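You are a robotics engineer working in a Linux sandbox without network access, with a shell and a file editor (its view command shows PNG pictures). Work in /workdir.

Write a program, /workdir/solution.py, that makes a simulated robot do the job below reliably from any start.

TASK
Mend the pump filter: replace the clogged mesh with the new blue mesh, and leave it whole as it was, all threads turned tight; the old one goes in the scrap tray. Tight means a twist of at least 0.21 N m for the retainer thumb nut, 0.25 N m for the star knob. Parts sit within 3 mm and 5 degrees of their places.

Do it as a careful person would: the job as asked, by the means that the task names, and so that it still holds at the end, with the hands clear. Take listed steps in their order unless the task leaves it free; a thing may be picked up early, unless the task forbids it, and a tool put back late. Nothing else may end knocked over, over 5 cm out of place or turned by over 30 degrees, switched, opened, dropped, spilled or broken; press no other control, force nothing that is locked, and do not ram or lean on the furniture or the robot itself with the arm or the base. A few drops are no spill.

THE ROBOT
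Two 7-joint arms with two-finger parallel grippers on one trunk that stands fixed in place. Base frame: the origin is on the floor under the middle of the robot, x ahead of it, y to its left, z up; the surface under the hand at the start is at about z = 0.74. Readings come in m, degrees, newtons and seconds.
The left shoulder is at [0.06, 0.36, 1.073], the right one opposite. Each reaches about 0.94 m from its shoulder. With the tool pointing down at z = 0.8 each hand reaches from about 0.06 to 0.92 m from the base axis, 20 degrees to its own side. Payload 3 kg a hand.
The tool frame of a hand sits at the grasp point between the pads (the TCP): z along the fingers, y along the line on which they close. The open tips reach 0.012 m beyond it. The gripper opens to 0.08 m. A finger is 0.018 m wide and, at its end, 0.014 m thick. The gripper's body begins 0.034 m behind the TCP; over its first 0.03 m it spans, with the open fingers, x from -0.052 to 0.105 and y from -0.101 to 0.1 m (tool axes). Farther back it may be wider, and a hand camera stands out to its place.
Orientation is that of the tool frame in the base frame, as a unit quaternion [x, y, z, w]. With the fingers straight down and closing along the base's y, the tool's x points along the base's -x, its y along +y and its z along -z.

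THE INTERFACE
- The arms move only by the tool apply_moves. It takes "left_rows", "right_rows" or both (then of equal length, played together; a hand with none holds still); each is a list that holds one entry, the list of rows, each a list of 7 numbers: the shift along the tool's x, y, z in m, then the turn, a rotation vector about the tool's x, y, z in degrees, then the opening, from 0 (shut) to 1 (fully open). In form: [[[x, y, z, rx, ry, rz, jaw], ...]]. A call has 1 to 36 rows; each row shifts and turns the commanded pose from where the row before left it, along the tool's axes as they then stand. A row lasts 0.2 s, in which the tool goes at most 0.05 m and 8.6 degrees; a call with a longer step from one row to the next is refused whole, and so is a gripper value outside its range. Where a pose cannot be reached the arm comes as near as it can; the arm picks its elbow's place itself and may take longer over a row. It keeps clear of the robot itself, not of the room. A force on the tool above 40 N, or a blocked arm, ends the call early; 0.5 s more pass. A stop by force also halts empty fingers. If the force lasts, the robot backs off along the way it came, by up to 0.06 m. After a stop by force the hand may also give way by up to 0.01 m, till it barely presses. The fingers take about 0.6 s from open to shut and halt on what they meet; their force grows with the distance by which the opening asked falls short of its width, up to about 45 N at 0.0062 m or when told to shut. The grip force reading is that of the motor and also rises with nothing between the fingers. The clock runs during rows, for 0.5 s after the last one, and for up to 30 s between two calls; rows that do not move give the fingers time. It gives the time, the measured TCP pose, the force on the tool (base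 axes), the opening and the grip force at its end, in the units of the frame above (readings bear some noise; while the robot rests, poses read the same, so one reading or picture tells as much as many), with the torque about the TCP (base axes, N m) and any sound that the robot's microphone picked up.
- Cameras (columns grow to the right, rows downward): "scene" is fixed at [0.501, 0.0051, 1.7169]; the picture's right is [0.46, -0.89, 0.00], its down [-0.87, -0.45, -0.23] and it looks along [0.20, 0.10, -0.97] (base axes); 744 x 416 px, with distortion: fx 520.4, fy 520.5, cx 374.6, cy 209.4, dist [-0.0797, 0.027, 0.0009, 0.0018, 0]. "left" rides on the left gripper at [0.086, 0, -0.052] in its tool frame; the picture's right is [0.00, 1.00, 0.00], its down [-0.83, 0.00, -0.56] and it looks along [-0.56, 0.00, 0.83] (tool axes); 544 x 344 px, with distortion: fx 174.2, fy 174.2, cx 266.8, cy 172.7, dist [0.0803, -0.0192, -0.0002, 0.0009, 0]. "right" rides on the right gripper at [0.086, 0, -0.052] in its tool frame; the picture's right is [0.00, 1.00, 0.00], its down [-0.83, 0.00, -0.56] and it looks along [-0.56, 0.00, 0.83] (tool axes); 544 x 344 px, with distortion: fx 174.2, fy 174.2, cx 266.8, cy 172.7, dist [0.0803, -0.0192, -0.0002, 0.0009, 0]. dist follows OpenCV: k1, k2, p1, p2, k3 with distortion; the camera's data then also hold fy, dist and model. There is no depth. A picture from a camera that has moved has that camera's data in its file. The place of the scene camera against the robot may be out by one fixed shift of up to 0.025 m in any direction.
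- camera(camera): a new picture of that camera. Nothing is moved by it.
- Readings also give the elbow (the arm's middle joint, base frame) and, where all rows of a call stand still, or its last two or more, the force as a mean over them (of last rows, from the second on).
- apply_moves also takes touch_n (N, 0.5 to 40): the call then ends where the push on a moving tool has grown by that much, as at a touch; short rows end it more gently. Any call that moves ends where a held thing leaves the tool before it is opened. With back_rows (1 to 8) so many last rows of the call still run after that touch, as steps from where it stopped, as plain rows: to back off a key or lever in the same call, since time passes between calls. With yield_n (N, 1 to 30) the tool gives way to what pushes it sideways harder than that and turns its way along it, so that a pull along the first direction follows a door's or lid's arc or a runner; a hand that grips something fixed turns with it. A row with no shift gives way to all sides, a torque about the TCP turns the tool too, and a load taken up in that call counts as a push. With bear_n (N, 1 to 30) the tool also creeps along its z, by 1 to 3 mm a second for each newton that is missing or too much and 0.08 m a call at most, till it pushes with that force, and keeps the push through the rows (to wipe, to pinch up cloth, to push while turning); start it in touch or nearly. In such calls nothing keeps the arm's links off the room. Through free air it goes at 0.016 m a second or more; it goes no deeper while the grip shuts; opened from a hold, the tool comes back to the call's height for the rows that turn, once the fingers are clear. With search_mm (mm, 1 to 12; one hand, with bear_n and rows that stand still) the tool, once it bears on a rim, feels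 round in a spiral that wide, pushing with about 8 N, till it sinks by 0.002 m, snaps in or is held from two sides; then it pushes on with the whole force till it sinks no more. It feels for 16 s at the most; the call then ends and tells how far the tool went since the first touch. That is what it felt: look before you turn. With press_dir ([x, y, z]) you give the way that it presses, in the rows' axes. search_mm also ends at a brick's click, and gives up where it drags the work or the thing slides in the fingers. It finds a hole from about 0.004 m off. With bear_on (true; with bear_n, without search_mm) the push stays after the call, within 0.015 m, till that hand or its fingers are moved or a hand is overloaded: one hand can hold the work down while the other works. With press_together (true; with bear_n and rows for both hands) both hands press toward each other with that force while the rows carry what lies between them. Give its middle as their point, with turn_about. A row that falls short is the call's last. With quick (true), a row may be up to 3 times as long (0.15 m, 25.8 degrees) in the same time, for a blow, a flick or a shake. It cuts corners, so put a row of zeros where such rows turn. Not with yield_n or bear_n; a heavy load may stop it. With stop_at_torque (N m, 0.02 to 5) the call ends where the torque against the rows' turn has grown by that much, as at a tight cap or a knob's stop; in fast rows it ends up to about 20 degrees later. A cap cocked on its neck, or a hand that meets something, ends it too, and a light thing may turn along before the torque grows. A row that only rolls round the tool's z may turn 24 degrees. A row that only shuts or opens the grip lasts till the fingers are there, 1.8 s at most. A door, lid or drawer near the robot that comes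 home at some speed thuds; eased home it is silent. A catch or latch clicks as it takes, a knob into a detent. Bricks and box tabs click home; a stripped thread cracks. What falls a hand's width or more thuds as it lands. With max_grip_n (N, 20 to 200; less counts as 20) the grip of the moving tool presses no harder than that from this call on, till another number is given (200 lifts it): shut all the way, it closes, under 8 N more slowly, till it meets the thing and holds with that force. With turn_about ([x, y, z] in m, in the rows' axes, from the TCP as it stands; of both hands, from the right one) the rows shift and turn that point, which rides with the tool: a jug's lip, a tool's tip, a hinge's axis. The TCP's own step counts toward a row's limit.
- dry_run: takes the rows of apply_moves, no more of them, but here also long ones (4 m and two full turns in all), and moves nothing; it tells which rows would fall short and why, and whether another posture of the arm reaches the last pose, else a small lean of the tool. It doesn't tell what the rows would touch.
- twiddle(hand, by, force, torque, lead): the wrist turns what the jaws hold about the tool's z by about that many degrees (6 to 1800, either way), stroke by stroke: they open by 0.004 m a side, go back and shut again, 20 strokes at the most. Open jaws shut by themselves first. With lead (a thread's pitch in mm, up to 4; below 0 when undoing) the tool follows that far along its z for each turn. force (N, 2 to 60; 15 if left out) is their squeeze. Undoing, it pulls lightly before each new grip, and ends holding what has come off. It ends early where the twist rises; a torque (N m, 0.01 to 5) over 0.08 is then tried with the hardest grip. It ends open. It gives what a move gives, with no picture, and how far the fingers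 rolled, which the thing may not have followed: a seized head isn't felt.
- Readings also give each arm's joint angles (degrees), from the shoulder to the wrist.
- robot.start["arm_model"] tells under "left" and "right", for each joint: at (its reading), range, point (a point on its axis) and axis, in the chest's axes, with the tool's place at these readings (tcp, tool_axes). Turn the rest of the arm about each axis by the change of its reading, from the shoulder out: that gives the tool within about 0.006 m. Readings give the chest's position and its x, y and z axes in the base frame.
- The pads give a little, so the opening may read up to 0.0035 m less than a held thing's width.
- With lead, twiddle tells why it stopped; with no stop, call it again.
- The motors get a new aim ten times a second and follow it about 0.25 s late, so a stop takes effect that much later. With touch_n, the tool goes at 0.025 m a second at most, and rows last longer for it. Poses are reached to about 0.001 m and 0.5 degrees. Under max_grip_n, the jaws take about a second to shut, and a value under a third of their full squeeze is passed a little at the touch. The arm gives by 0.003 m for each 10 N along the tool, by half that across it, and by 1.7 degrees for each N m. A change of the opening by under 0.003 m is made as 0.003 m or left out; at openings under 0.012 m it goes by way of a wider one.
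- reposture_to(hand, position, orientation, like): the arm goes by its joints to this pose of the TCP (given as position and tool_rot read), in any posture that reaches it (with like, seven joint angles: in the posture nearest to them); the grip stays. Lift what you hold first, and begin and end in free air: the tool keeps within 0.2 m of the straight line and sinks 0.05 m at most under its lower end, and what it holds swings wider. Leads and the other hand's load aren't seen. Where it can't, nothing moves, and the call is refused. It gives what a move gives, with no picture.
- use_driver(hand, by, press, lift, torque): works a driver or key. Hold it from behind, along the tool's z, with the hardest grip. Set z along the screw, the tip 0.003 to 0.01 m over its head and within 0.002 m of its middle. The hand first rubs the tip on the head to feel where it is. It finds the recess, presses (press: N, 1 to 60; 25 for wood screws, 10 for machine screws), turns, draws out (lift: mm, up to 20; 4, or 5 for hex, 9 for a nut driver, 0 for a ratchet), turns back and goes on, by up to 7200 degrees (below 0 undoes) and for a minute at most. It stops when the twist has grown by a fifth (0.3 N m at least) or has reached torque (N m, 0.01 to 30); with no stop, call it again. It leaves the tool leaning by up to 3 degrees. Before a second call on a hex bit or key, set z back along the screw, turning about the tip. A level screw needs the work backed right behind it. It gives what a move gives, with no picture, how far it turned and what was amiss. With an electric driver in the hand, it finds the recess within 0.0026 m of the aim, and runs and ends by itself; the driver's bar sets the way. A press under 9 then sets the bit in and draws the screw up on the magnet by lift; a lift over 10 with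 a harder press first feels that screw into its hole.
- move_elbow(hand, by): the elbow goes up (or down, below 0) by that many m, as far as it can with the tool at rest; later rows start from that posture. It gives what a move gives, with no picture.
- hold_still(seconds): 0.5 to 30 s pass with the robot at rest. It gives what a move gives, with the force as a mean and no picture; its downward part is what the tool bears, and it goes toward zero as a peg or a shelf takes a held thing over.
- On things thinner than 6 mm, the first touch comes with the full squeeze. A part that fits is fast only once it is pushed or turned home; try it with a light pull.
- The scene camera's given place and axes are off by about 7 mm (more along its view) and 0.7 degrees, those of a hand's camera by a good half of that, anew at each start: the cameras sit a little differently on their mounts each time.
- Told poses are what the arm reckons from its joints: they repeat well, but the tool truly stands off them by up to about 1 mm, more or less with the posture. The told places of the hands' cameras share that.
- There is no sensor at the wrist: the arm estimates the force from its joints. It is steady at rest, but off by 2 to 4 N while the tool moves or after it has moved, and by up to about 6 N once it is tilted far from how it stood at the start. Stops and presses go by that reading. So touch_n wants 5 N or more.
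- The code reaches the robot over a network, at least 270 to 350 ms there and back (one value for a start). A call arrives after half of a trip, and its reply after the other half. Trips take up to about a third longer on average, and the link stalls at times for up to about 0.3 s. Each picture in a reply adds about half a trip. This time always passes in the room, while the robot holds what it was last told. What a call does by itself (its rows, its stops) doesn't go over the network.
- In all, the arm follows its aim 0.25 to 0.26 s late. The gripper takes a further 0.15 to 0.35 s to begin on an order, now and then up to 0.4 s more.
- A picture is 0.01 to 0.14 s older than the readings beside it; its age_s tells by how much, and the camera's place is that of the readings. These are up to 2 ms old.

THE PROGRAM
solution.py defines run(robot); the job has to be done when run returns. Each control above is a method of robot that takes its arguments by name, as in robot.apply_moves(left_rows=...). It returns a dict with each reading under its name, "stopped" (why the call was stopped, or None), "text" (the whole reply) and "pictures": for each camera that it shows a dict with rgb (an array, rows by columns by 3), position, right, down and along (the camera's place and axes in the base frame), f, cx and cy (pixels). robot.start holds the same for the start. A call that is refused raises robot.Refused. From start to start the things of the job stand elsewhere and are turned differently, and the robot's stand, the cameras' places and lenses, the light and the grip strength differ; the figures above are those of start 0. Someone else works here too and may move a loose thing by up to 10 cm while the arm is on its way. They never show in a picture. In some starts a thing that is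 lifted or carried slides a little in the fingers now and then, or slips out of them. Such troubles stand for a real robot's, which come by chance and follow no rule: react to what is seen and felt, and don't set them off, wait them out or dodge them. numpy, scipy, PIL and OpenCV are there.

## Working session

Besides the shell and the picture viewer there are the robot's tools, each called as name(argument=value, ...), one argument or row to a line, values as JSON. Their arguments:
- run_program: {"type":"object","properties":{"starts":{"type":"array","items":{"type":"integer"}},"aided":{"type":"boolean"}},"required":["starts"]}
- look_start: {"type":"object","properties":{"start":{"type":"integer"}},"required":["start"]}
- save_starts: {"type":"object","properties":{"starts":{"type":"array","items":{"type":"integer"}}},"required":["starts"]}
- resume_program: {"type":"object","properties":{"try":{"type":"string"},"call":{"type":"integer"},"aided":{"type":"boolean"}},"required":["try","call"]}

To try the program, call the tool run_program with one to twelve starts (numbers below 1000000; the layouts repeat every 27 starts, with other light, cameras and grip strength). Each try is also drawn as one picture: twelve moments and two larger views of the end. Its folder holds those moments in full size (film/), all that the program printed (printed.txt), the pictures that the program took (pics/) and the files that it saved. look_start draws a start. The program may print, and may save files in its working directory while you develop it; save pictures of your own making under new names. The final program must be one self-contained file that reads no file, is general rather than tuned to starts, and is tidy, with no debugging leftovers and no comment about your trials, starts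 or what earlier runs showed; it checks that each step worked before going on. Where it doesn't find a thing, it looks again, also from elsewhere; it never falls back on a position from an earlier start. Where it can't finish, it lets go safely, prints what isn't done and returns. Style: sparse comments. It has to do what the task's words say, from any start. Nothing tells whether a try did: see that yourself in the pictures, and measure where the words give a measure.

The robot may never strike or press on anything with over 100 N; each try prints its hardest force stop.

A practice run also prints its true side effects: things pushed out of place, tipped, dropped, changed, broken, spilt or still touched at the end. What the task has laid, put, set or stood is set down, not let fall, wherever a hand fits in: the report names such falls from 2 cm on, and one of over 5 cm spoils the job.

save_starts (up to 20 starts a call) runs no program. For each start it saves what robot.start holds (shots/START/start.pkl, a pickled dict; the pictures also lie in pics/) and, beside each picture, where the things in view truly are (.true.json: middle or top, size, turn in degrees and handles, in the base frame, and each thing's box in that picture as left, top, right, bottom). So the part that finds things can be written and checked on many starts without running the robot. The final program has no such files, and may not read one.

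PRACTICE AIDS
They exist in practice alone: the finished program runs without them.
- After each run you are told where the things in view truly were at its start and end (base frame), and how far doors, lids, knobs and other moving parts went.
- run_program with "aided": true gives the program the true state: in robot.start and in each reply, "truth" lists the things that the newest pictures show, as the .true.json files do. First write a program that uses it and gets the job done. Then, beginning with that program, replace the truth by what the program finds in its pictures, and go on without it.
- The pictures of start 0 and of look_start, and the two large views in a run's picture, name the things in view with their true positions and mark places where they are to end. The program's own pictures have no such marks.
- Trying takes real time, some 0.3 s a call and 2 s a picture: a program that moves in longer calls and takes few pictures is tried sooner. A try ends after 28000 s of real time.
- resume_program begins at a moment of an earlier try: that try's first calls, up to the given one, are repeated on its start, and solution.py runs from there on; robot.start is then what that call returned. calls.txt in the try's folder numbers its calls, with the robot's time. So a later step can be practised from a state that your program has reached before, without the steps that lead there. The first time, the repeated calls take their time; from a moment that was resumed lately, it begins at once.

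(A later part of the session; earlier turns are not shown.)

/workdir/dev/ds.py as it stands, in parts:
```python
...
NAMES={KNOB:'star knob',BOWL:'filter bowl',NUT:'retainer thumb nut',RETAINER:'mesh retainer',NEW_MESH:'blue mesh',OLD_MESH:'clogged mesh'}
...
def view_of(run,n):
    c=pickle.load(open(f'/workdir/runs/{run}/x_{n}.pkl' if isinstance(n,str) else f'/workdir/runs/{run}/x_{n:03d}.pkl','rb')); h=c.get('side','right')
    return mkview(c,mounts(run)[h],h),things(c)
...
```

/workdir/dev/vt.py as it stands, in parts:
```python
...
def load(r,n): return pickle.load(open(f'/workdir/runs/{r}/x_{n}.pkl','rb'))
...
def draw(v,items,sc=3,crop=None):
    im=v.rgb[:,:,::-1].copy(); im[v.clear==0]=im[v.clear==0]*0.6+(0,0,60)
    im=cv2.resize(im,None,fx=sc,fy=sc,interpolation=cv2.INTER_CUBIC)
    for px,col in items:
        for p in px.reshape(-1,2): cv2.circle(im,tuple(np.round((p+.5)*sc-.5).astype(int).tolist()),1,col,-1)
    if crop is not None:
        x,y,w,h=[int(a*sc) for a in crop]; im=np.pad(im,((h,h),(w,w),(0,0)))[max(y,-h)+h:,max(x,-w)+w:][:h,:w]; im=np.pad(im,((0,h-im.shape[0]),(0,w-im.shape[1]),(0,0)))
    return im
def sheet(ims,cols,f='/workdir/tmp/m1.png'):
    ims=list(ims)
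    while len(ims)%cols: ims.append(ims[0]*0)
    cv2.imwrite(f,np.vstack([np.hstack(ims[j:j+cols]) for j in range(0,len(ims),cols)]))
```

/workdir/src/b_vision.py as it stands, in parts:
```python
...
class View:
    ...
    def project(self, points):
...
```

```bash
cd /workdir; ls dev tmp runs | head -120; cat dev/t10.py dev/t11.py; cat dev/ds.py dev/spy.py dev/build.py; ps aux | grep python | head
```

```text
dev:
build.py
col.py
ds.py
e1.py
e2.py
e3.py
e4.py
e5.py
e6.py
explib.py
handview.py
k2.py
kin.py
lay.py
lg.py
meas.py
mk.sh
mont.py
show.py
spy.py
t1.py
t10.py
t11.py
t2.py
t3.py
t4.py
t5.py
t6.py
t7.py
t8.py
t9.py
top.py
v.py
vt.py

runs:
003_start0
004_start0
005_start0
005_start10
005_start17
006_start0
006_start17
006_start26
006_start4
007_start0
007_start14
007_start15
007_start17
007_start26
007_start4
008_start0
008_start10
008_start2
008_start4
009_start0
009_start1

tmp:
a.pkl
a.png
a.txt
b.pkl
b.png
b.txt
m1.png
m2.png
mounts.pkl
r1.png
r10.png
r11.png
r13.png
r16.png
r19.png
r2.png
r21.png
r22.png
r24.png
r25.png
r3.png
r5.png
r6.png
r8.png
r9.png
scenes0.png
scenes1.png
scenes2.png
scenes3.png
# collect true and false candidates with their features
from ds import *
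out=[]
step=int(sys.argv[2])
for run in sys.argv[3:]:
  for k,(n,c,h,m,T,known) in enumerate(pics(run)):
    if k%step or 'pump filter block' not in known: continue
    v=mkview(c,m,h); sc=scene_of(known,run)
    pts=sc.floor(grid(span(.3,.004),span(.55,.004))+sc.block[:2,3]-(.05,.1)); pts=pts[distance(pose(pts),sc.block)>.03]
    pts=pts[(np.hypot(pts[:,0]-.06,abs(pts[:,1])-.36)<.9)]
    for part in NAMES:
        t=resting(T,part,c,h)
        if not t: continue
        p=np.array(t['centre']); px=v.project(p); d=np.linalg.norm(p-v.frame[:3,3])
        if not v.read(v.clear,px) or d>.42 or (abs(px-v.centre)>(230,150)).any(): continue
        F=search_part(part,[v],pts)
        def ok(f): return np.linalg.norm(f[:3,3]-p)<.008 and (abs(angle_between(f[:3,2],UP)-t['tilt'])<30 or part.two_ended and abs(180-angle_between(f[:3,2],UP)-t['tilt'])<30)
        ft,st=fit_part(part,np.vstack([around(f,.003) for f in true_frames(part,t)]),[v],(.002,.002,.0003,0,0,3*(20<t['tilt']<160)))
        out.append(dict(part=part.name,run=run,n=n,d=d,tilt=t['tilt'],true=(ft,st),found=[(f,s,ok(f),np.linalg.norm(f[:3,3]-p)) for f,s in F]))
pickle.dump(out,open(sys.argv[1],'wb'))
from ds import *
O=pickle.load(open('../tmp/a.pkl','rb'))+pickle.load(open('../tmp/b.pkl','rb'))
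P={p.name:p for p in NAMES}; R={}
for o in O:
    v,_=view_of(o['run'],o['n']); part=P[o['part']]
    def ft(f,s):
        e=edge_score(part,f[None],[v])[0]; c=colour_score(part,f[None],[v])[0]; return [3*s-e-c,e,c,part_contours(part,f[None],v)[2].sum()]
    R.setdefault((part.name,'true'),[]).append(ft(*o['true']))
    if not any(k for f,s,k,e in o['found']): print('missed',o['part'],o['run'],o['n'],'%.2f'%o['d'],o['tilt'],np.array(ft(*o['true'])))
    for kind,test in (('far',lambda e:e>.03),('near',lambda e:e<=.03)):
        b=[ft(f,s) for f,s,k,e in o['found'] if not k and test(e)]
        if b: R.setdefault((part.name,kind),[]).append(max(b,key=lambda x:x[1]))
for k in sorted(R):
    a=np.array(R[k]); print('%-12s %-4s %2d'%(*k,len(a)),*[np.percentile(a,q,0) for q in ((10,30,50) if k[1]=='true' else (50,80,97))])
from vt import *
import vt, glob, re, os
vt.VERB=False
NAMES={KNOB:'star knob',BOWL:'filter bowl',NUT:'retainer thumb nut',RETAINER:'mesh retainer',NEW_MESH:'blue mesh',OLD_MESH:'clogged mesh'}
def mounts(run):
    M={'right':np.zeros(6),'left':np.zeros(6)}
    if not run.startswith('006'):
        for m in re.finditer(r'^mount (\w+) \[(.*?)\] \[(.*?)\]',open(f'/workdir/runs/{run}/log.txt').read(),re.M):
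            M[m[1]]=np.r_[np.array(m[2].split(),float)/1000,np.array(m[3].split(),float)]
    else: M['right']=pickle.load(open('/workdir/tmp/mounts.pkl','rb'))[run]
    return M
def things(c):
    t=c.get('truth') or []; t=t['things'] if isinstance(t,dict) else t
    return {x['name']:x for x in t if x.get('centre',[0,0,1])[2]>.7}
def pics(run):
    M=mounts(run); known={}
    S=pickle.load(open('/workdir/shots/%d/start.pkl'%(int(run.split('start')[1])%27),'rb'))
    for f in sorted(glob.glob(f'/workdir/runs/{run}/x_*.pkl'),key=os.path.getmtime):
        c=pickle.load(open(f,'rb')); h=c.get('side','right'); T=things(c); known.update(T)
        yield os.path.basename(f)[2:-4],c,h,M[h],T,dict(known)
def view_of(run,n):
    c=pickle.load(open(f'/workdir/runs/{run}/x_{n}.pkl' if isinstance(n,str) else f'/workdir/runs/{run}/x_{n:03d}.pkl','rb')); h=c.get('side','right')
    return mkview(c,mounts(run)[h],h),things(c)
_fx={}
def scene_of(known,run=None):
    sc=Scene()
    if run:
        if run not in _fx:
            i=int(run.split('start')[1])%27; vs=[shot(i),shot(i,'left')]; _fx[run]={k:find_fixture(vs,k) for k in ('board','tray')}
            for m in re.finditer(r'^fixture (board) \[(.*?)\] (\S+)',open(f'/workdir/runs/{run}/log.txt').read(),re.M): _fx[run][m[1]]=flat(*map(float,m[2].split()),0,float(m[3]))
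        sc.fixtures.update(_fx[run])
    for k,n in (('block','pump filter block'),('board','parts board'),('tray','scrap tray')):
        if n in known: sc.fixtures[k]=flat(*known[n]['centre'][:2],0,known[n]['yaw'])
    return sc
def resting(T,part,c,h):
    t=T.get(NAMES[part])
    if t is None or t['foot_top_z'][0]>.752 or np.linalg.norm(np.array(t['centre'])-c[h+'_p'])<part.length/2+.012: return None
    return t
def true_frames(part,t):
    p=np.array(t['centre'])
    if t['tilt']<20: return flat(*p)[None]
    if t['tilt']>160: return pose(p,DOWN if not part.two_ended else np.eye(3))[None]
    return np.array([pose(p,turn(0,0,a)@turn(0,90,0)) for a in range(0,360,5)])


import pickle, time
np.set_printoptions(precision=4, suppress=True, linewidth=200)
T0 = time.time()
def LOG(*a):
    with open('log.txt', 'a') as f: print(*a, file=f)
class Spy:
    """Development only: logs each call and keeps each picture with the readings beside it."""
    def __init__(s, robot):
        s.robot, s.start, s.Refused, s.last, s.n, s.seen = robot, robot.start, robot.Refused, robot.start, 0, {}
        s.truth(robot.start)
    def truth(s, r):
        t = r.get('truth')
        for th in (t['things'] if isinstance(t, dict) else t or []):
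            if 'centre' not in th or th['centre'][2] < 0.7 and 'mesh' not in th['name'] and 'retainer' not in th['name'] and 'knob' not in th['name'] and 'bowl' not in th['name']: continue
            k = (tuple(th['centre']), th.get('tilt'), th.get('yaw') if 'block' in th['name'] or th['name'] in ('star knob', 'retainer thumb nut') else 0)
            if s.seen.get(th['name']) != k: LOG('   truth', th['name'], th['centre'], 'yaw', th.get('yaw'), 'tilt', th.get('tilt'))
            s.seen[th['name']] = k
    def camera(s, camera):
        r = s.robot.camera(camera=camera); s.n += 1
        d = dict(r['pictures'][camera]); d['truth'] = r.get('truth'); d['side'] = camera
        for h in ('left', 'right'):
            d[h+'_p'] = np.array(s.last[h+'_position']); d[h+'_R'] = Rotation.from_quat(s.last[h+'_tool_rot']).as_matrix(); d[h+'_w'] = s.last[h+'_gripper_width']
        pickle.dump(d, open('x_%03d.pkl' % s.n, 'wb'))
        LOG('#%d picture' % s.n, camera); s.truth(r)
        return r
    def __getattr__(s, name):
        def call(**k):
            try: r = getattr(s.robot, name)(**k)
            except s.Refused as e:
                LOG('REFUSED', name, e); raise
            s.n += 1
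            if 'left_position' not in r:
                LOG('#%d' % s.n, name, r.get('text')); return r
            s.last = r
            h = k.get('hand') or ('left' if 'left_rows' in k else 'right')
            rows = k.get(h + '_rows', [[]])[0]
            R = Rotation.from_quat(r[h+'_tool_rot']).as_matrix()
            LOG('#%d [%.0f] t %.1f' % (s.n, time.time() - T0, r['clock']), name if name != 'apply_moves' else '%d rows' % len(rows), h[0], ' '.join('%s=%s' % (a, b) for a, b in k.items() if not a.endswith(('rows', 'hand', 'dir'))),
                'p', r[h+'_position'], 'tilt %.1f' % angle_between(R[:, 2], -UP), 'F', r[h+'_wrist_force'], 'Tz', r[h+'_wrist_torque'][2], 'w', r[h+'_gripper_width'], 'g', r[h+'_finger_force'], 'q', [round(q) for q in r[h+'_joint angles'][4:]], 'STOP ' + r['stopped'][:60] if r['stopped'] else '')
            for l in r['text'].split('\n'):
                if not l.startswith(('left_', 'right_', 'chest', 'clock')) and not any(w in l for w in ('allow a turn', 'stops so far', 'as much as was asked')) and l.strip(): LOG('   >>', l[:300])
            return r
        return call
import sys, glob
# build.py [final] [extra.py]
final = 'final' in sys.argv
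s = ''.join(open(f).read() for f in sorted(glob.glob('/workdir/src/*.py')))
if final:
    s = ''.join(l for l in s.splitlines(True) if not l.rstrip().endswith('#DBG'))
else:
    s += open('/workdir/dev/spy.py').read()
    for f in sys.argv[1:]: s += open('/workdir/dev/' + f).read()
compile(s, 'solution.py', 'exec')
open('/workdir/solution.py', 'w').write(s)
print(len(s.splitlines()), 'lines')
agent     3291  0.0  0.0   4320  2668 ?        S    10:21   0:00 grep python
```

```bash
cd /workdir; cat dev/vt.py dev/show.py dev/v.py; cat dev/t9.py
```

```text
import pickle, numpy as np, sys, time
def LOG(*a):
    if VERB: print(*a)
VERB=True
for f in ('a_base','b_vision','c_parts','d_arm','e_scene','f_job'):
    try: exec(open(f'/workdir/src/{f}.py').read())
    except FileNotFoundError: pass
np.set_printoptions(precision=2, suppress=True, linewidth=200)
def load(r,n): return pickle.load(open(f'/workdir/runs/{r}/x_{n}.pkl','rb'))
def tru(c,name):
    t=c['truth']; t=t['things'] if isinstance(t,dict) else t
    t=[x for x in t if x['name']==name]; return t[0] if t else None
def mkview(c,mount=np.zeros(6),h='right'): 
    v=View(c,pose(c[h+'_p'],c[h+'_R']),c[h+'_w'],mount); v.rgb=c['rgb']; return v
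def shot(i,h='right'):
    S=pickle.load(open(f'/workdir/shots/{i}/start.pkl','rb')); c=S['pictures'][h]
    v=View(c,pose(S[h+'_position'],Rotation.from_quat(S[h+'_tool_rot']).as_matrix()),.08,np.zeros(6)); v.rgb=c['rgb']; return v
def draw(v,items,sc=3,crop=None):
    im=v.rgb[:,:,::-1].copy(); im[v.clear==0]=im[v.clear==0]*0.6+(0,0,60)
    im=cv2.resize(im,None,fx=sc,fy=sc,interpolation=cv2.INTER_CUBIC)
    for px,col in items:
        for p in px.reshape(-1,2): cv2.circle(im,tuple(np.round((p+.5)*sc-.5).astype(int).tolist()),1,col,-1)
    if crop is not None:
        x,y,w,h=[int(a*sc) for a in crop]; im=np.pad(im,((h,h),(w,w),(0,0)))[max(y,-h)+h:,max(x,-w)+w:][:h,:w]; im=np.pad(im,((0,h-im.shape[0]),(0,w-im.shape[1]),(0,0)))
    return im
def sheet(ims,cols,f='/workdir/tmp/m1.png'):
    ims=list(ims)
    while len(ims)%cols: ims.append(ims[0]*0)
    cv2.imwrite(f,np.vstack([np.hstack(ims[j:j+cols]) for j in range(0,len(ims),cols)]))
# show.py scale cols run:call ...   (crop with @x,y,w,h)
import sys,pickle,cv2,numpy as np
sc,cols=float(sys.argv[1]),int(sys.argv[2]); ims=[]
for a in sys.argv[3:]:
    a,_,crop=a.partition('@'); r,n=a.split(':'); im=pickle.load(open('/workdir/runs/%s/x_%03d.pkl'%(r,int(n)),'rb'))['rgb'][:,:,::-1]
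    if crop: x,y,w,h=map(int,crop.split(',')); im=im[y:y+h,x:x+w]
    im=cv2.resize(im,None,fx=sc,fy=sc,interpolation=cv2.INTER_CUBIC); cv2.putText(im,a,(3,14),0,.5,(255,0,255),1); ims.append(im)
while len(ims)%cols: ims.append(ims[0]*0)
cv2.imwrite('/workdir/tmp/m1.png',np.vstack([np.hstack(ims[j:j+cols]) for j in range(0,len(ims),cols)]))
import sys,re
# v.py RUN from to [all] : log lines between call numbers;  v.py RUN find WORD
ls=open(f'/workdir/runs/{sys.argv[1]}/log.txt').read().split('\n')
KEEP=('filter block','mesh','filter bowl','star knob','retainer')
n=0
for l in ls:
    m=re.match(r'#(\d+)',l)
    if m: n=int(m.group(1))
    if l.startswith('   truth') and not any(k in l for k in KEEP): continue
    l=l.replace('np.float64','').replace('Grasp(lean=','G(').replace('height=','').replace('inset=','').replace('fits_stud=','')
    if sys.argv[2]=='find':
        if re.search(sys.argv[3],l): print(n,l[:170])
    elif int(sys.argv[2])<=n<=int(sys.argv[3]):
        if len(sys.argv)>4:
            l=re.sub(r' \[\d+\] t',' t',l); l=re.sub(r' STOP .*',' STOP',l); print(l[:185].replace(', ',' '))
        elif not m and not l.startswith('   >>'): print(n,l[:150])
# wide search on single pictures: true score vs best false score
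from ds import *
import random
random.seed(1); out=[]
step=int(sys.argv[1])
for run in sys.argv[2:]:
  for k,(n,c,h,m,T,known) in enumerate(pics(run)):
    if k%step or 'pump filter block' not in known: continue
    v=mkview(c,m,h); sc=scene_of(known)
    pts=sc.floor(grid(span(.3,.004),span(.55,.004))+sc.block[:2,3]-(.05,.1)); pts=pts[distance(pose(pts),sc.block)>.03]
    pts=pts[(np.hypot(pts[:,0]-.06,abs(pts[:,1])-.36)<.9)]
    for part in NAMES:
        t=resting(T,part,c,h)
        if not t: continue
        p=np.array(t['centre']); px=v.project(p); d=np.linalg.norm(p-v.frame[:3,3])
        if not v.read(v.clear,px) or d>.42 or (abs(px-v.centre)>(230,150)).any(): continue
        t0=time.time(); F=search_part(part,[v],pts); dt=time.time()-t0
        def ok(f): return np.linalg.norm(f[:3,3]-p)<.009 and (abs(angle_between(f[:3,2],UP)-t['tilt'])<30 or part.two_ended and abs(180-angle_between(f[:3,2],UP)-t['tilt'])<30)
        good=[s for f,s in F if ok(f)]; bad=[(s,f) for f,s in F if not ok(f)]
        out.append((part.name,run,n,d,t['tilt'],max(good,default=-1),bad[0][0] if bad else -1,np.linalg.norm(bad[0][1][:3,3]-p) if bad else 0,bad[0][1][2,2] if bad else 0,dt))
for name in sorted({o[0] for o in out}):
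    O=[o for o in out if o[0]==name]; a=np.array([o[3:] for o in O])
    print('%-12s n %d true p10/50 %s false p50/90/max %s time %.1f'%(name,len(O),np.percentile(a[:,2],(10,50)),np.percentile(a[:,3],(50,90,100)),a[:,-1].mean()))
    for o in O:
        if o[5]<o[6]+.03: print('     %s:%s d %.2f tilt %d true %.2f false %.2f at %.3f z %.0f'%o[1:9])
```

```bash
cd /workdir/dev; ls -la ../tmp/a.pkl; sed -i "s#+pickle.load(open('../tmp/b.pkl','rb'))##" t11.py; time python3 t11.py
```

```text
-rw-r--r-- 1 agent agent 371131 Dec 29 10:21 ../tmp/a.pkl
missed star knob 008_start0 084 0.28 0 [ 0.07  0.02 -0.   69.  ]
missed star knob 008_start0 142 0.19 0 [ 0.74  0.74  0.23 39.  ]
missed retainer 008_start0 192 0.40 0 [ 0.88  0.65  0.46 41.  ]
missed blue mesh 008_start2 095 0.23 0 [  0.72   0.84   0.82 143.  ]
missed star knob 008_start2 245 0.17 0 [ 0.55  0.25 -0.05 12.  ]
missed star knob 006_start26 ret_parked1 0.18 0 [ 0.91  0.75 -0.02 70.  ]
missed retainer 006_start17 bare2 0.41 0 [ 0.71  0.39  0.34 77.  ]
missed star knob 006_start17 blue3 0.22 0 [ 0.86  0.82  0.21 70.  ]
missed bowl 008_start10 252 0.09 0 [ 0.7   0.58  0.26 53.  ]
missed bowl 006_start4 nut_parked2 0.24 89 [ 0.51  0.66  0.56 96.  ]
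missed star knob 006_start4 nut_again 0.24 180 [ 0.71  0.79  0.18 82.  ]
blue mesh    far  63 [  0.53   0.45   0.34 105.  ] [  0.61   0.52   0.49 143.  ] [  0.71   0.61   0.67 146.  ]
blue mesh    near 32 [  0.5    0.45   0.36 143.  ] [  0.6    0.67   0.73 146.  ] [  0.85   0.86   0.96 146.  ]
blue mesh    true 63 [  0.51   0.64   0.63 111.2 ] [  0.6    0.71   0.77 140.  ] [  0.67   0.79   0.84 143.  ]
bowl         far  28 [ 0.61  0.54  0.51 80.5 ] [  0.73   0.64   0.58 100.  ] [  0.87   0.74   0.72 128.27]
bowl         near 18 [  0.71   0.65   0.7  135.5 ] [  0.79   0.7    0.8  154.  ] [  0.91   0.82   0.8  154.  ]
bowl         true 28 [ 0.51  0.63  0.51 69.5 ] [ 0.68  0.68  0.69 99.1 ] [  0.75   0.77   0.73 134.5 ]
clogged mesh far  15 [ 0.54  0.45  0.35 74.  ] [  0.6    0.47   0.55 109.  ] [  0.68   0.51   0.8  109.58]
clogged mesh near 18 [  0.51   0.49   0.55 109.  ] [  0.56   0.58   0.81 109.  ] [  0.65   0.66   0.95 110.  ]
clogged mesh true 18 [  0.49   0.77   0.85 104.  ] [  0.55   0.8    0.9  108.  ] [  0.64   0.81   0.91 109.  ]
retainer     far  16 [ 0.53  0.52  0.37 41.  ] [ 0.74  0.63  0.44 77.  ] [ 0.88  0.71  0.58 78.  ]
retainer     near 14 [ 0.48  0.54  0.66 76.  ] [ 0.61  0.63  0.79 77.  ] [ 0.85  0.7   0.87 77.61]
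retainer     true 16 [ 0.76  0.72  0.67 67.  ] [ 0.86  0.85  0.9  75.  ] [ 0.93  0.89  0.92 76.  ]
star knob    far  53 [ 0.61  0.51  0.45 48.  ] [ 0.82  0.65  0.61 69.6 ] [ 1.    0.8   0.92 89.  ]
star knob    near 44 [ 0.54  0.51  0.69 77.5 ] [ 0.6   0.6   0.78 87.4 ] [ 0.73  0.68  0.85 89.  ]
star knob    true 53 [ 0.76  0.72  0.22 55.6 ] [ 0.88  0.79  0.7  68.  ] [ 0.91  0.85  0.77 69.  ]
thumb nut    far  21 [ 0.68  0.55  0.58 59.  ] [ 0.85  0.76  0.89 77.  ] [ 0.92  0.78  1.   78.  ]
thumb nut    near 21 [ 0.57  0.66  0.94 76.  ] [ 0.73  0.75  0.97 77.  ] [ 0.76  0.84  0.98 78.  ]
thumb nut    true 21 [ 0.82  0.81  0.87 76.  ] [ 0.88  0.83  0.92 76.  ] [ 0.93  0.86  0.94 76.  ]
real	0m9.234s
user	0m8.969s
sys	0m0.448s
```

```bash
cd /workdir/dev; cat > t12.py <<'E'
from ds import *
O=pickle.load(open('../tmp/a.pkl','rb')); P={p.name:p for p in NAMES}; ims=[]
for o in O:
    if any(k for f,s,k,e in o['found']): continue
    v,_=view_of(o['run'],o['n']); part=P[o['part']]; f=o['true'][0]
    px=v.project(f[:3,3]); im=draw(v,[],4,(px[0]-35,px[1]-35,70,70)); cv2.putText(im,'%s %s'%(o['run'],o['n']),(2,12),0,.45,(255,0,255),1); ims.append(im)
sheet(ims,4)
E
python3 t12.py
```

```text
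(no output)
```

View /workdir/tmp/m1.png

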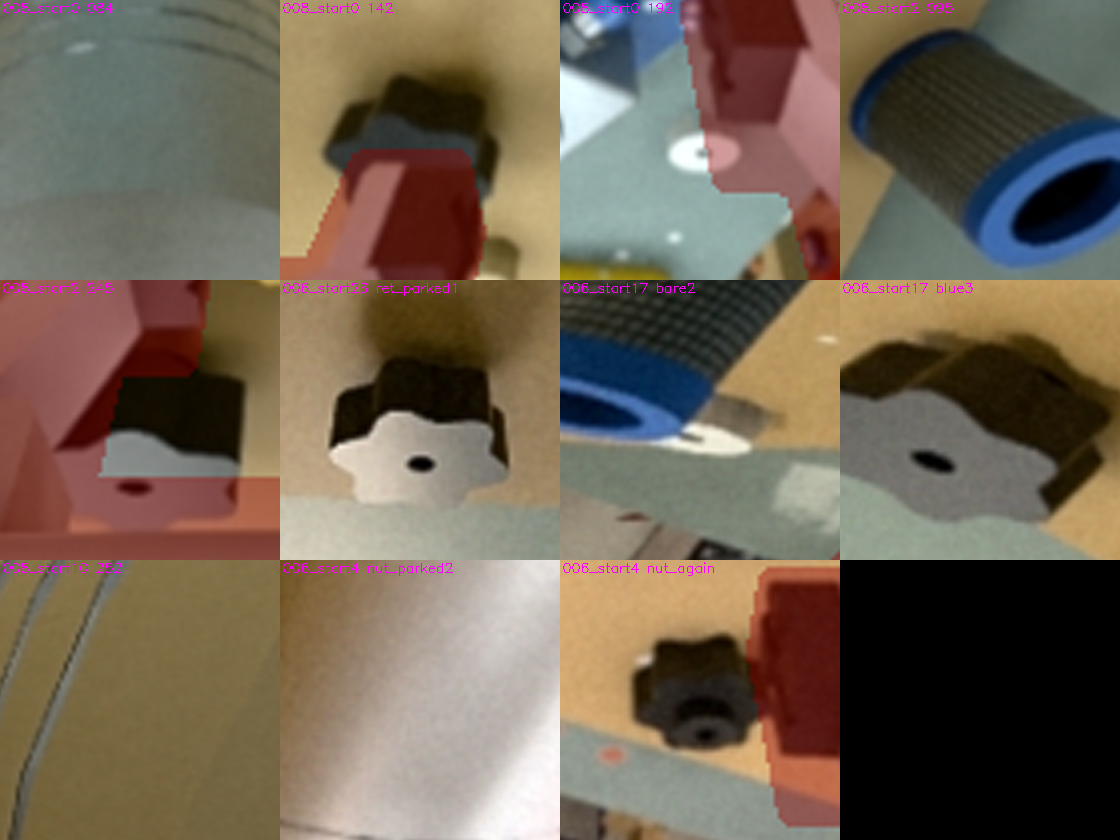

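```bash
cd /workdir; cat runs/00[789]*/log.txt | grep '>>' | sed 's/[-0-9.]\+/N/g' | cut -c1-330 | sort | uniq -c | sort -rn | head -30; python3 - <<'E'
import pickle
S=pickle.load(open('/workdir/shots/0/start.pkl','rb'))
m=S['arm_model']['right']
for k,v in m.items(): print(k,v)
E
```

```text
      9    >> stopped in row N (right hand): the torque grew by the amount asked; the commanded pose is now the measured one
      6    >> strokes: N
      6    >> stopped: the twist at the wrist rose to the torque asked for
      6    >> fingers rolled: N
      3    >> the right tool went since the first touch: [N, N, N]
      3    >> stopped in row N (right hand): it sank and bears again, or is held from two sides; the commanded pose is now the measured one
      2    >> stopped in row N (right hand): the held thing left the tool; the commanded pose is now the measured one
at [5.27, -5.45, 3.03, 126.33, 0.33, 59.12, 8.1]
range [[-164.0, 164.0], [-99.0, 99.0], [-164.0, 164.0], [6.0, 174.0], [-164.0, 164.0], [-33.0, 179.0], [-209.0, 119.0]]
point [[0.06, -0.36, 0.0], [0.06, -0.36, 0.0], [0.0301, -0.3628, 0.3146], [0.1114, -0.3509, 0.3224], [0.4795, -0.2979, 0.1961], [0.4795, -0.2979, 0.1961], [0.5666, -0.2855, 0.0891]]
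axis [[0.0, 0.0, 1.0], [-0.0918, 0.9958, 0.0], [-0.0946, -0.0087, 0.9955], [-0.144, 0.9896, -0.005], [0.8496, 0.1211, -0.5133], [-0.1411, 0.99, -0.0001], [0.0, -0.0001, -1.0]]
slides [False, False, False, False, False, False, False]
tcp [0.5666, -0.2855, -0.0109]
tool_axes [[-1.0, -0.0002, 0.0], [-0.0002, 1.0, -0.0001], [0.0, -0.0001, -1.0]]
```

```bash
cd /workdir; for s in 2 4; do python3 dev/v.py 008_start$s find 'left the tool|MISHAP' | head -3; done; grep -h -B8 -A3 'STOP the held' runs/008_start[24]/log.txt | cut -c1-220
```

```text
246 #246 [877] t 472.0 25 rows r  p [0.6803, -0.4196, 0.7823] tilt 0.1 F [0.2, 0.3, -0.7] Tz -0.09 w 0.0 g 27.1 q [-13, 33, -57] STOP stopped in row 4 (right hand): the held 
246    >> stopped in row 4 (right hand): the held thing left the tool; the commanded pose is now the measured one
246 @ MISHAP thumb nut the thumb nut slipped out of the fingers
231 #231 [973] t 469.2 17 rows r  p [0.7447, -0.2465, 0.8734] tilt 0.4 F [-0.5, -1.1, 2.1] Tz -0.09 w 0.0057 g 0.1 q [-32, 54, -175] STOP stopped in row 11 (right hand): the 
231    >> stopped in row 11 (right hand): the held thing left the tool; the commanded pose is now the measured one
231 @ MISHAP thumb nut the thumb nut slipped out of the fingers
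```

```bash
cd /workdir; python3 dev/v.py 008_start2 241 249 a; echo; python3 dev/v.py 008_start4 225 233 a; ls runs/008_start2 runs/008_start10 | head -30 | grep -v pkl; cat runs/008_start10/printed.txt | head -30
```

```text
#241 t 465.1 5 rows r  p [0.6798 -0.4194 0.7857] tilt 0.5 F [0.4 2.1 -2.0] Tz 0.09 w 0.0476 g 0.1 q [-5 33 -27] 
#242 t 466.1 1 rows r  p [0.68 -0.4192 0.7864] tilt 0.3 F [0.6 1.9 -2.0] Tz 0.11 w 0.0476 g 0.0 q [-5 32 -27] 
#243 t 467.9 5 rows r touch_n=8 p [0.6801 -0.4198 0.7632] tilt 0.3 F [1.0 1.4 -0.3] Tz -0.04 w 0.0476 g 0.1 q [-6 30 -27] 
#244 t 470.0 1 rows r max_grip_n=35 p [0.6803 -0.4198 0.7633] tilt 0.3 F [0.3 1.7 -1.2] Tz -0.08 w 0.0269 g 35.7 q [-5 31 -26] 
#245 picture right
   truth retainer thumb nut [0.68 -0.42 0.755] yaw -38.0 tilt 0
in hand thumb nut [-0.1544  0.4593 -1.7876] tilt 0.7 score 0.78
#246 t 472.0 25 rows r  p [0.6803 -0.4196 0.7823] tilt 0.1 F [0.2 0.3 -0.7] Tz -0.09 w 0.0 g 27.1 q [-13 33 -57] STOP
   >> stopped in row 4 (right hand): the held thing left the tool; the commanded pose is now the measured one
@ MISHAP thumb nut the thumb nut slipped out of the fingers
#247 t 473.4 1 rows r  p [0.6801 -0.4198 0.7821] tilt 0.1 F [0.2 0.8 -0.9] Tz -0.1 w 0.0199 g 0.0 q [-13 33 -57] 
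search thumb nut [([0.68 -0.419 0.755] 1 (0.84)) ([0.527 -0.49 0.754] 0 (0.7)) ([0.527 -0.49 0.754] 0 (0.69)) ([0.528 -0.491 0.754] 0 (0.67))]
#248 t 476.5 3 rows r  p [0.6792 -0.419 0.8217] tilt 0.1 F [-0.8 1.0 0.5] Tz -0.03 w 0.0199 g 0.0 q [-12 36 -57] 
#249 picture right
   truth retainer thumb nut [0.68 -0.42 0.755] yaw -39.0 tilt 0
examine thumb nut [ 0.6789 -0.4189  0.755 ] [0. 0. 1.] score 0.90

#225 t 459.4 3 rows r  p [0.7604 -0.4604 0.7854] tilt 0.2 F [0.5 -1.8 1.7] Tz -0.09 w 0.0471 g 0.0 q [-30 48 -164] 
#226 t 460.5 1 rows r  p [0.7629 -0.4609 0.7853] tilt 0.2 F [-0.1 -1.0 0.6] Tz -0.16 w 0.0471 g 0.0 q [-30 48 -164] 
#227 t 461.6 1 rows r  p [0.761 -0.461 0.7863] tilt 0.3 F [1.1 0.7 0.3] Tz -0.14 w 0.0471 g 0.1 q [-30 48 -164] 
#228 t 463.6 5 rows r touch_n=8 p [0.7613 -0.4612 0.7637] tilt 0.3 F [-1.3 -0.2 2.4] Tz -0.05 w 0.0471 g 0.1 q [-30 46 -164] 
#229 t 465.5 1 rows r max_grip_n=35 p [0.7615 -0.4611 0.7633] tilt 0.3 F [-1.7 -2.6 2.1] Tz -0.14 w 0.0268 g 31.7 q [-30 46 -164] 
#230 picture right
   truth retainer thumb nut [0.763 -0.461 0.756] yaw 66.0 tilt 0
in hand thumb nut [ 0.3516  0.2344 -0.9214] tilt 0.3 score 0.88
#231 t 469.2 17 rows r  p [0.7447 -0.2465 0.8734] tilt 0.4 F [-0.5 -1.1 2.1] Tz -0.09 w 0.0057 g 0.1 q [-32 54 -175] STOP
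   >> stopped in row 11 (right hand): the held thing left the tool; the commanded pose is now the measured one
@ MISHAP thumb nut the thumb nut slipped out of the fingers
#232 t 470.4 1 rows r  p [0.7446 -0.2463 0.8732] tilt 0.5 F [-0.3 -0.4 2.3] Tz -0.05 w 0.026 g 0.0 q [-32 54 -175] 
search thumb nut [([0.556 0.139 0.754] 0 (0.64)) ([0.495 -0.242 0.754] 0 (0.63)) ([0.498 -0.24 0.754] 0 (0.58)) ([0.559 0.142 0.754] 0 (0.57))]
#233 t 476.9 16 rows r  p [0.5553 0.1389 0.8206] tilt 0.1 F [1.8 -1.3 1.9] Tz -0.18 w 0.026 g 0.0 q [-44 55 -177] 
runs/008_start10:
calls.txt
film
film.png
log.txt
pics
printed.txt
solution.py
thumb nut: no hand can move the thumb nut from where it is
thumb nut: no hand can move the thumb nut from where it is
The filter is mended.
```

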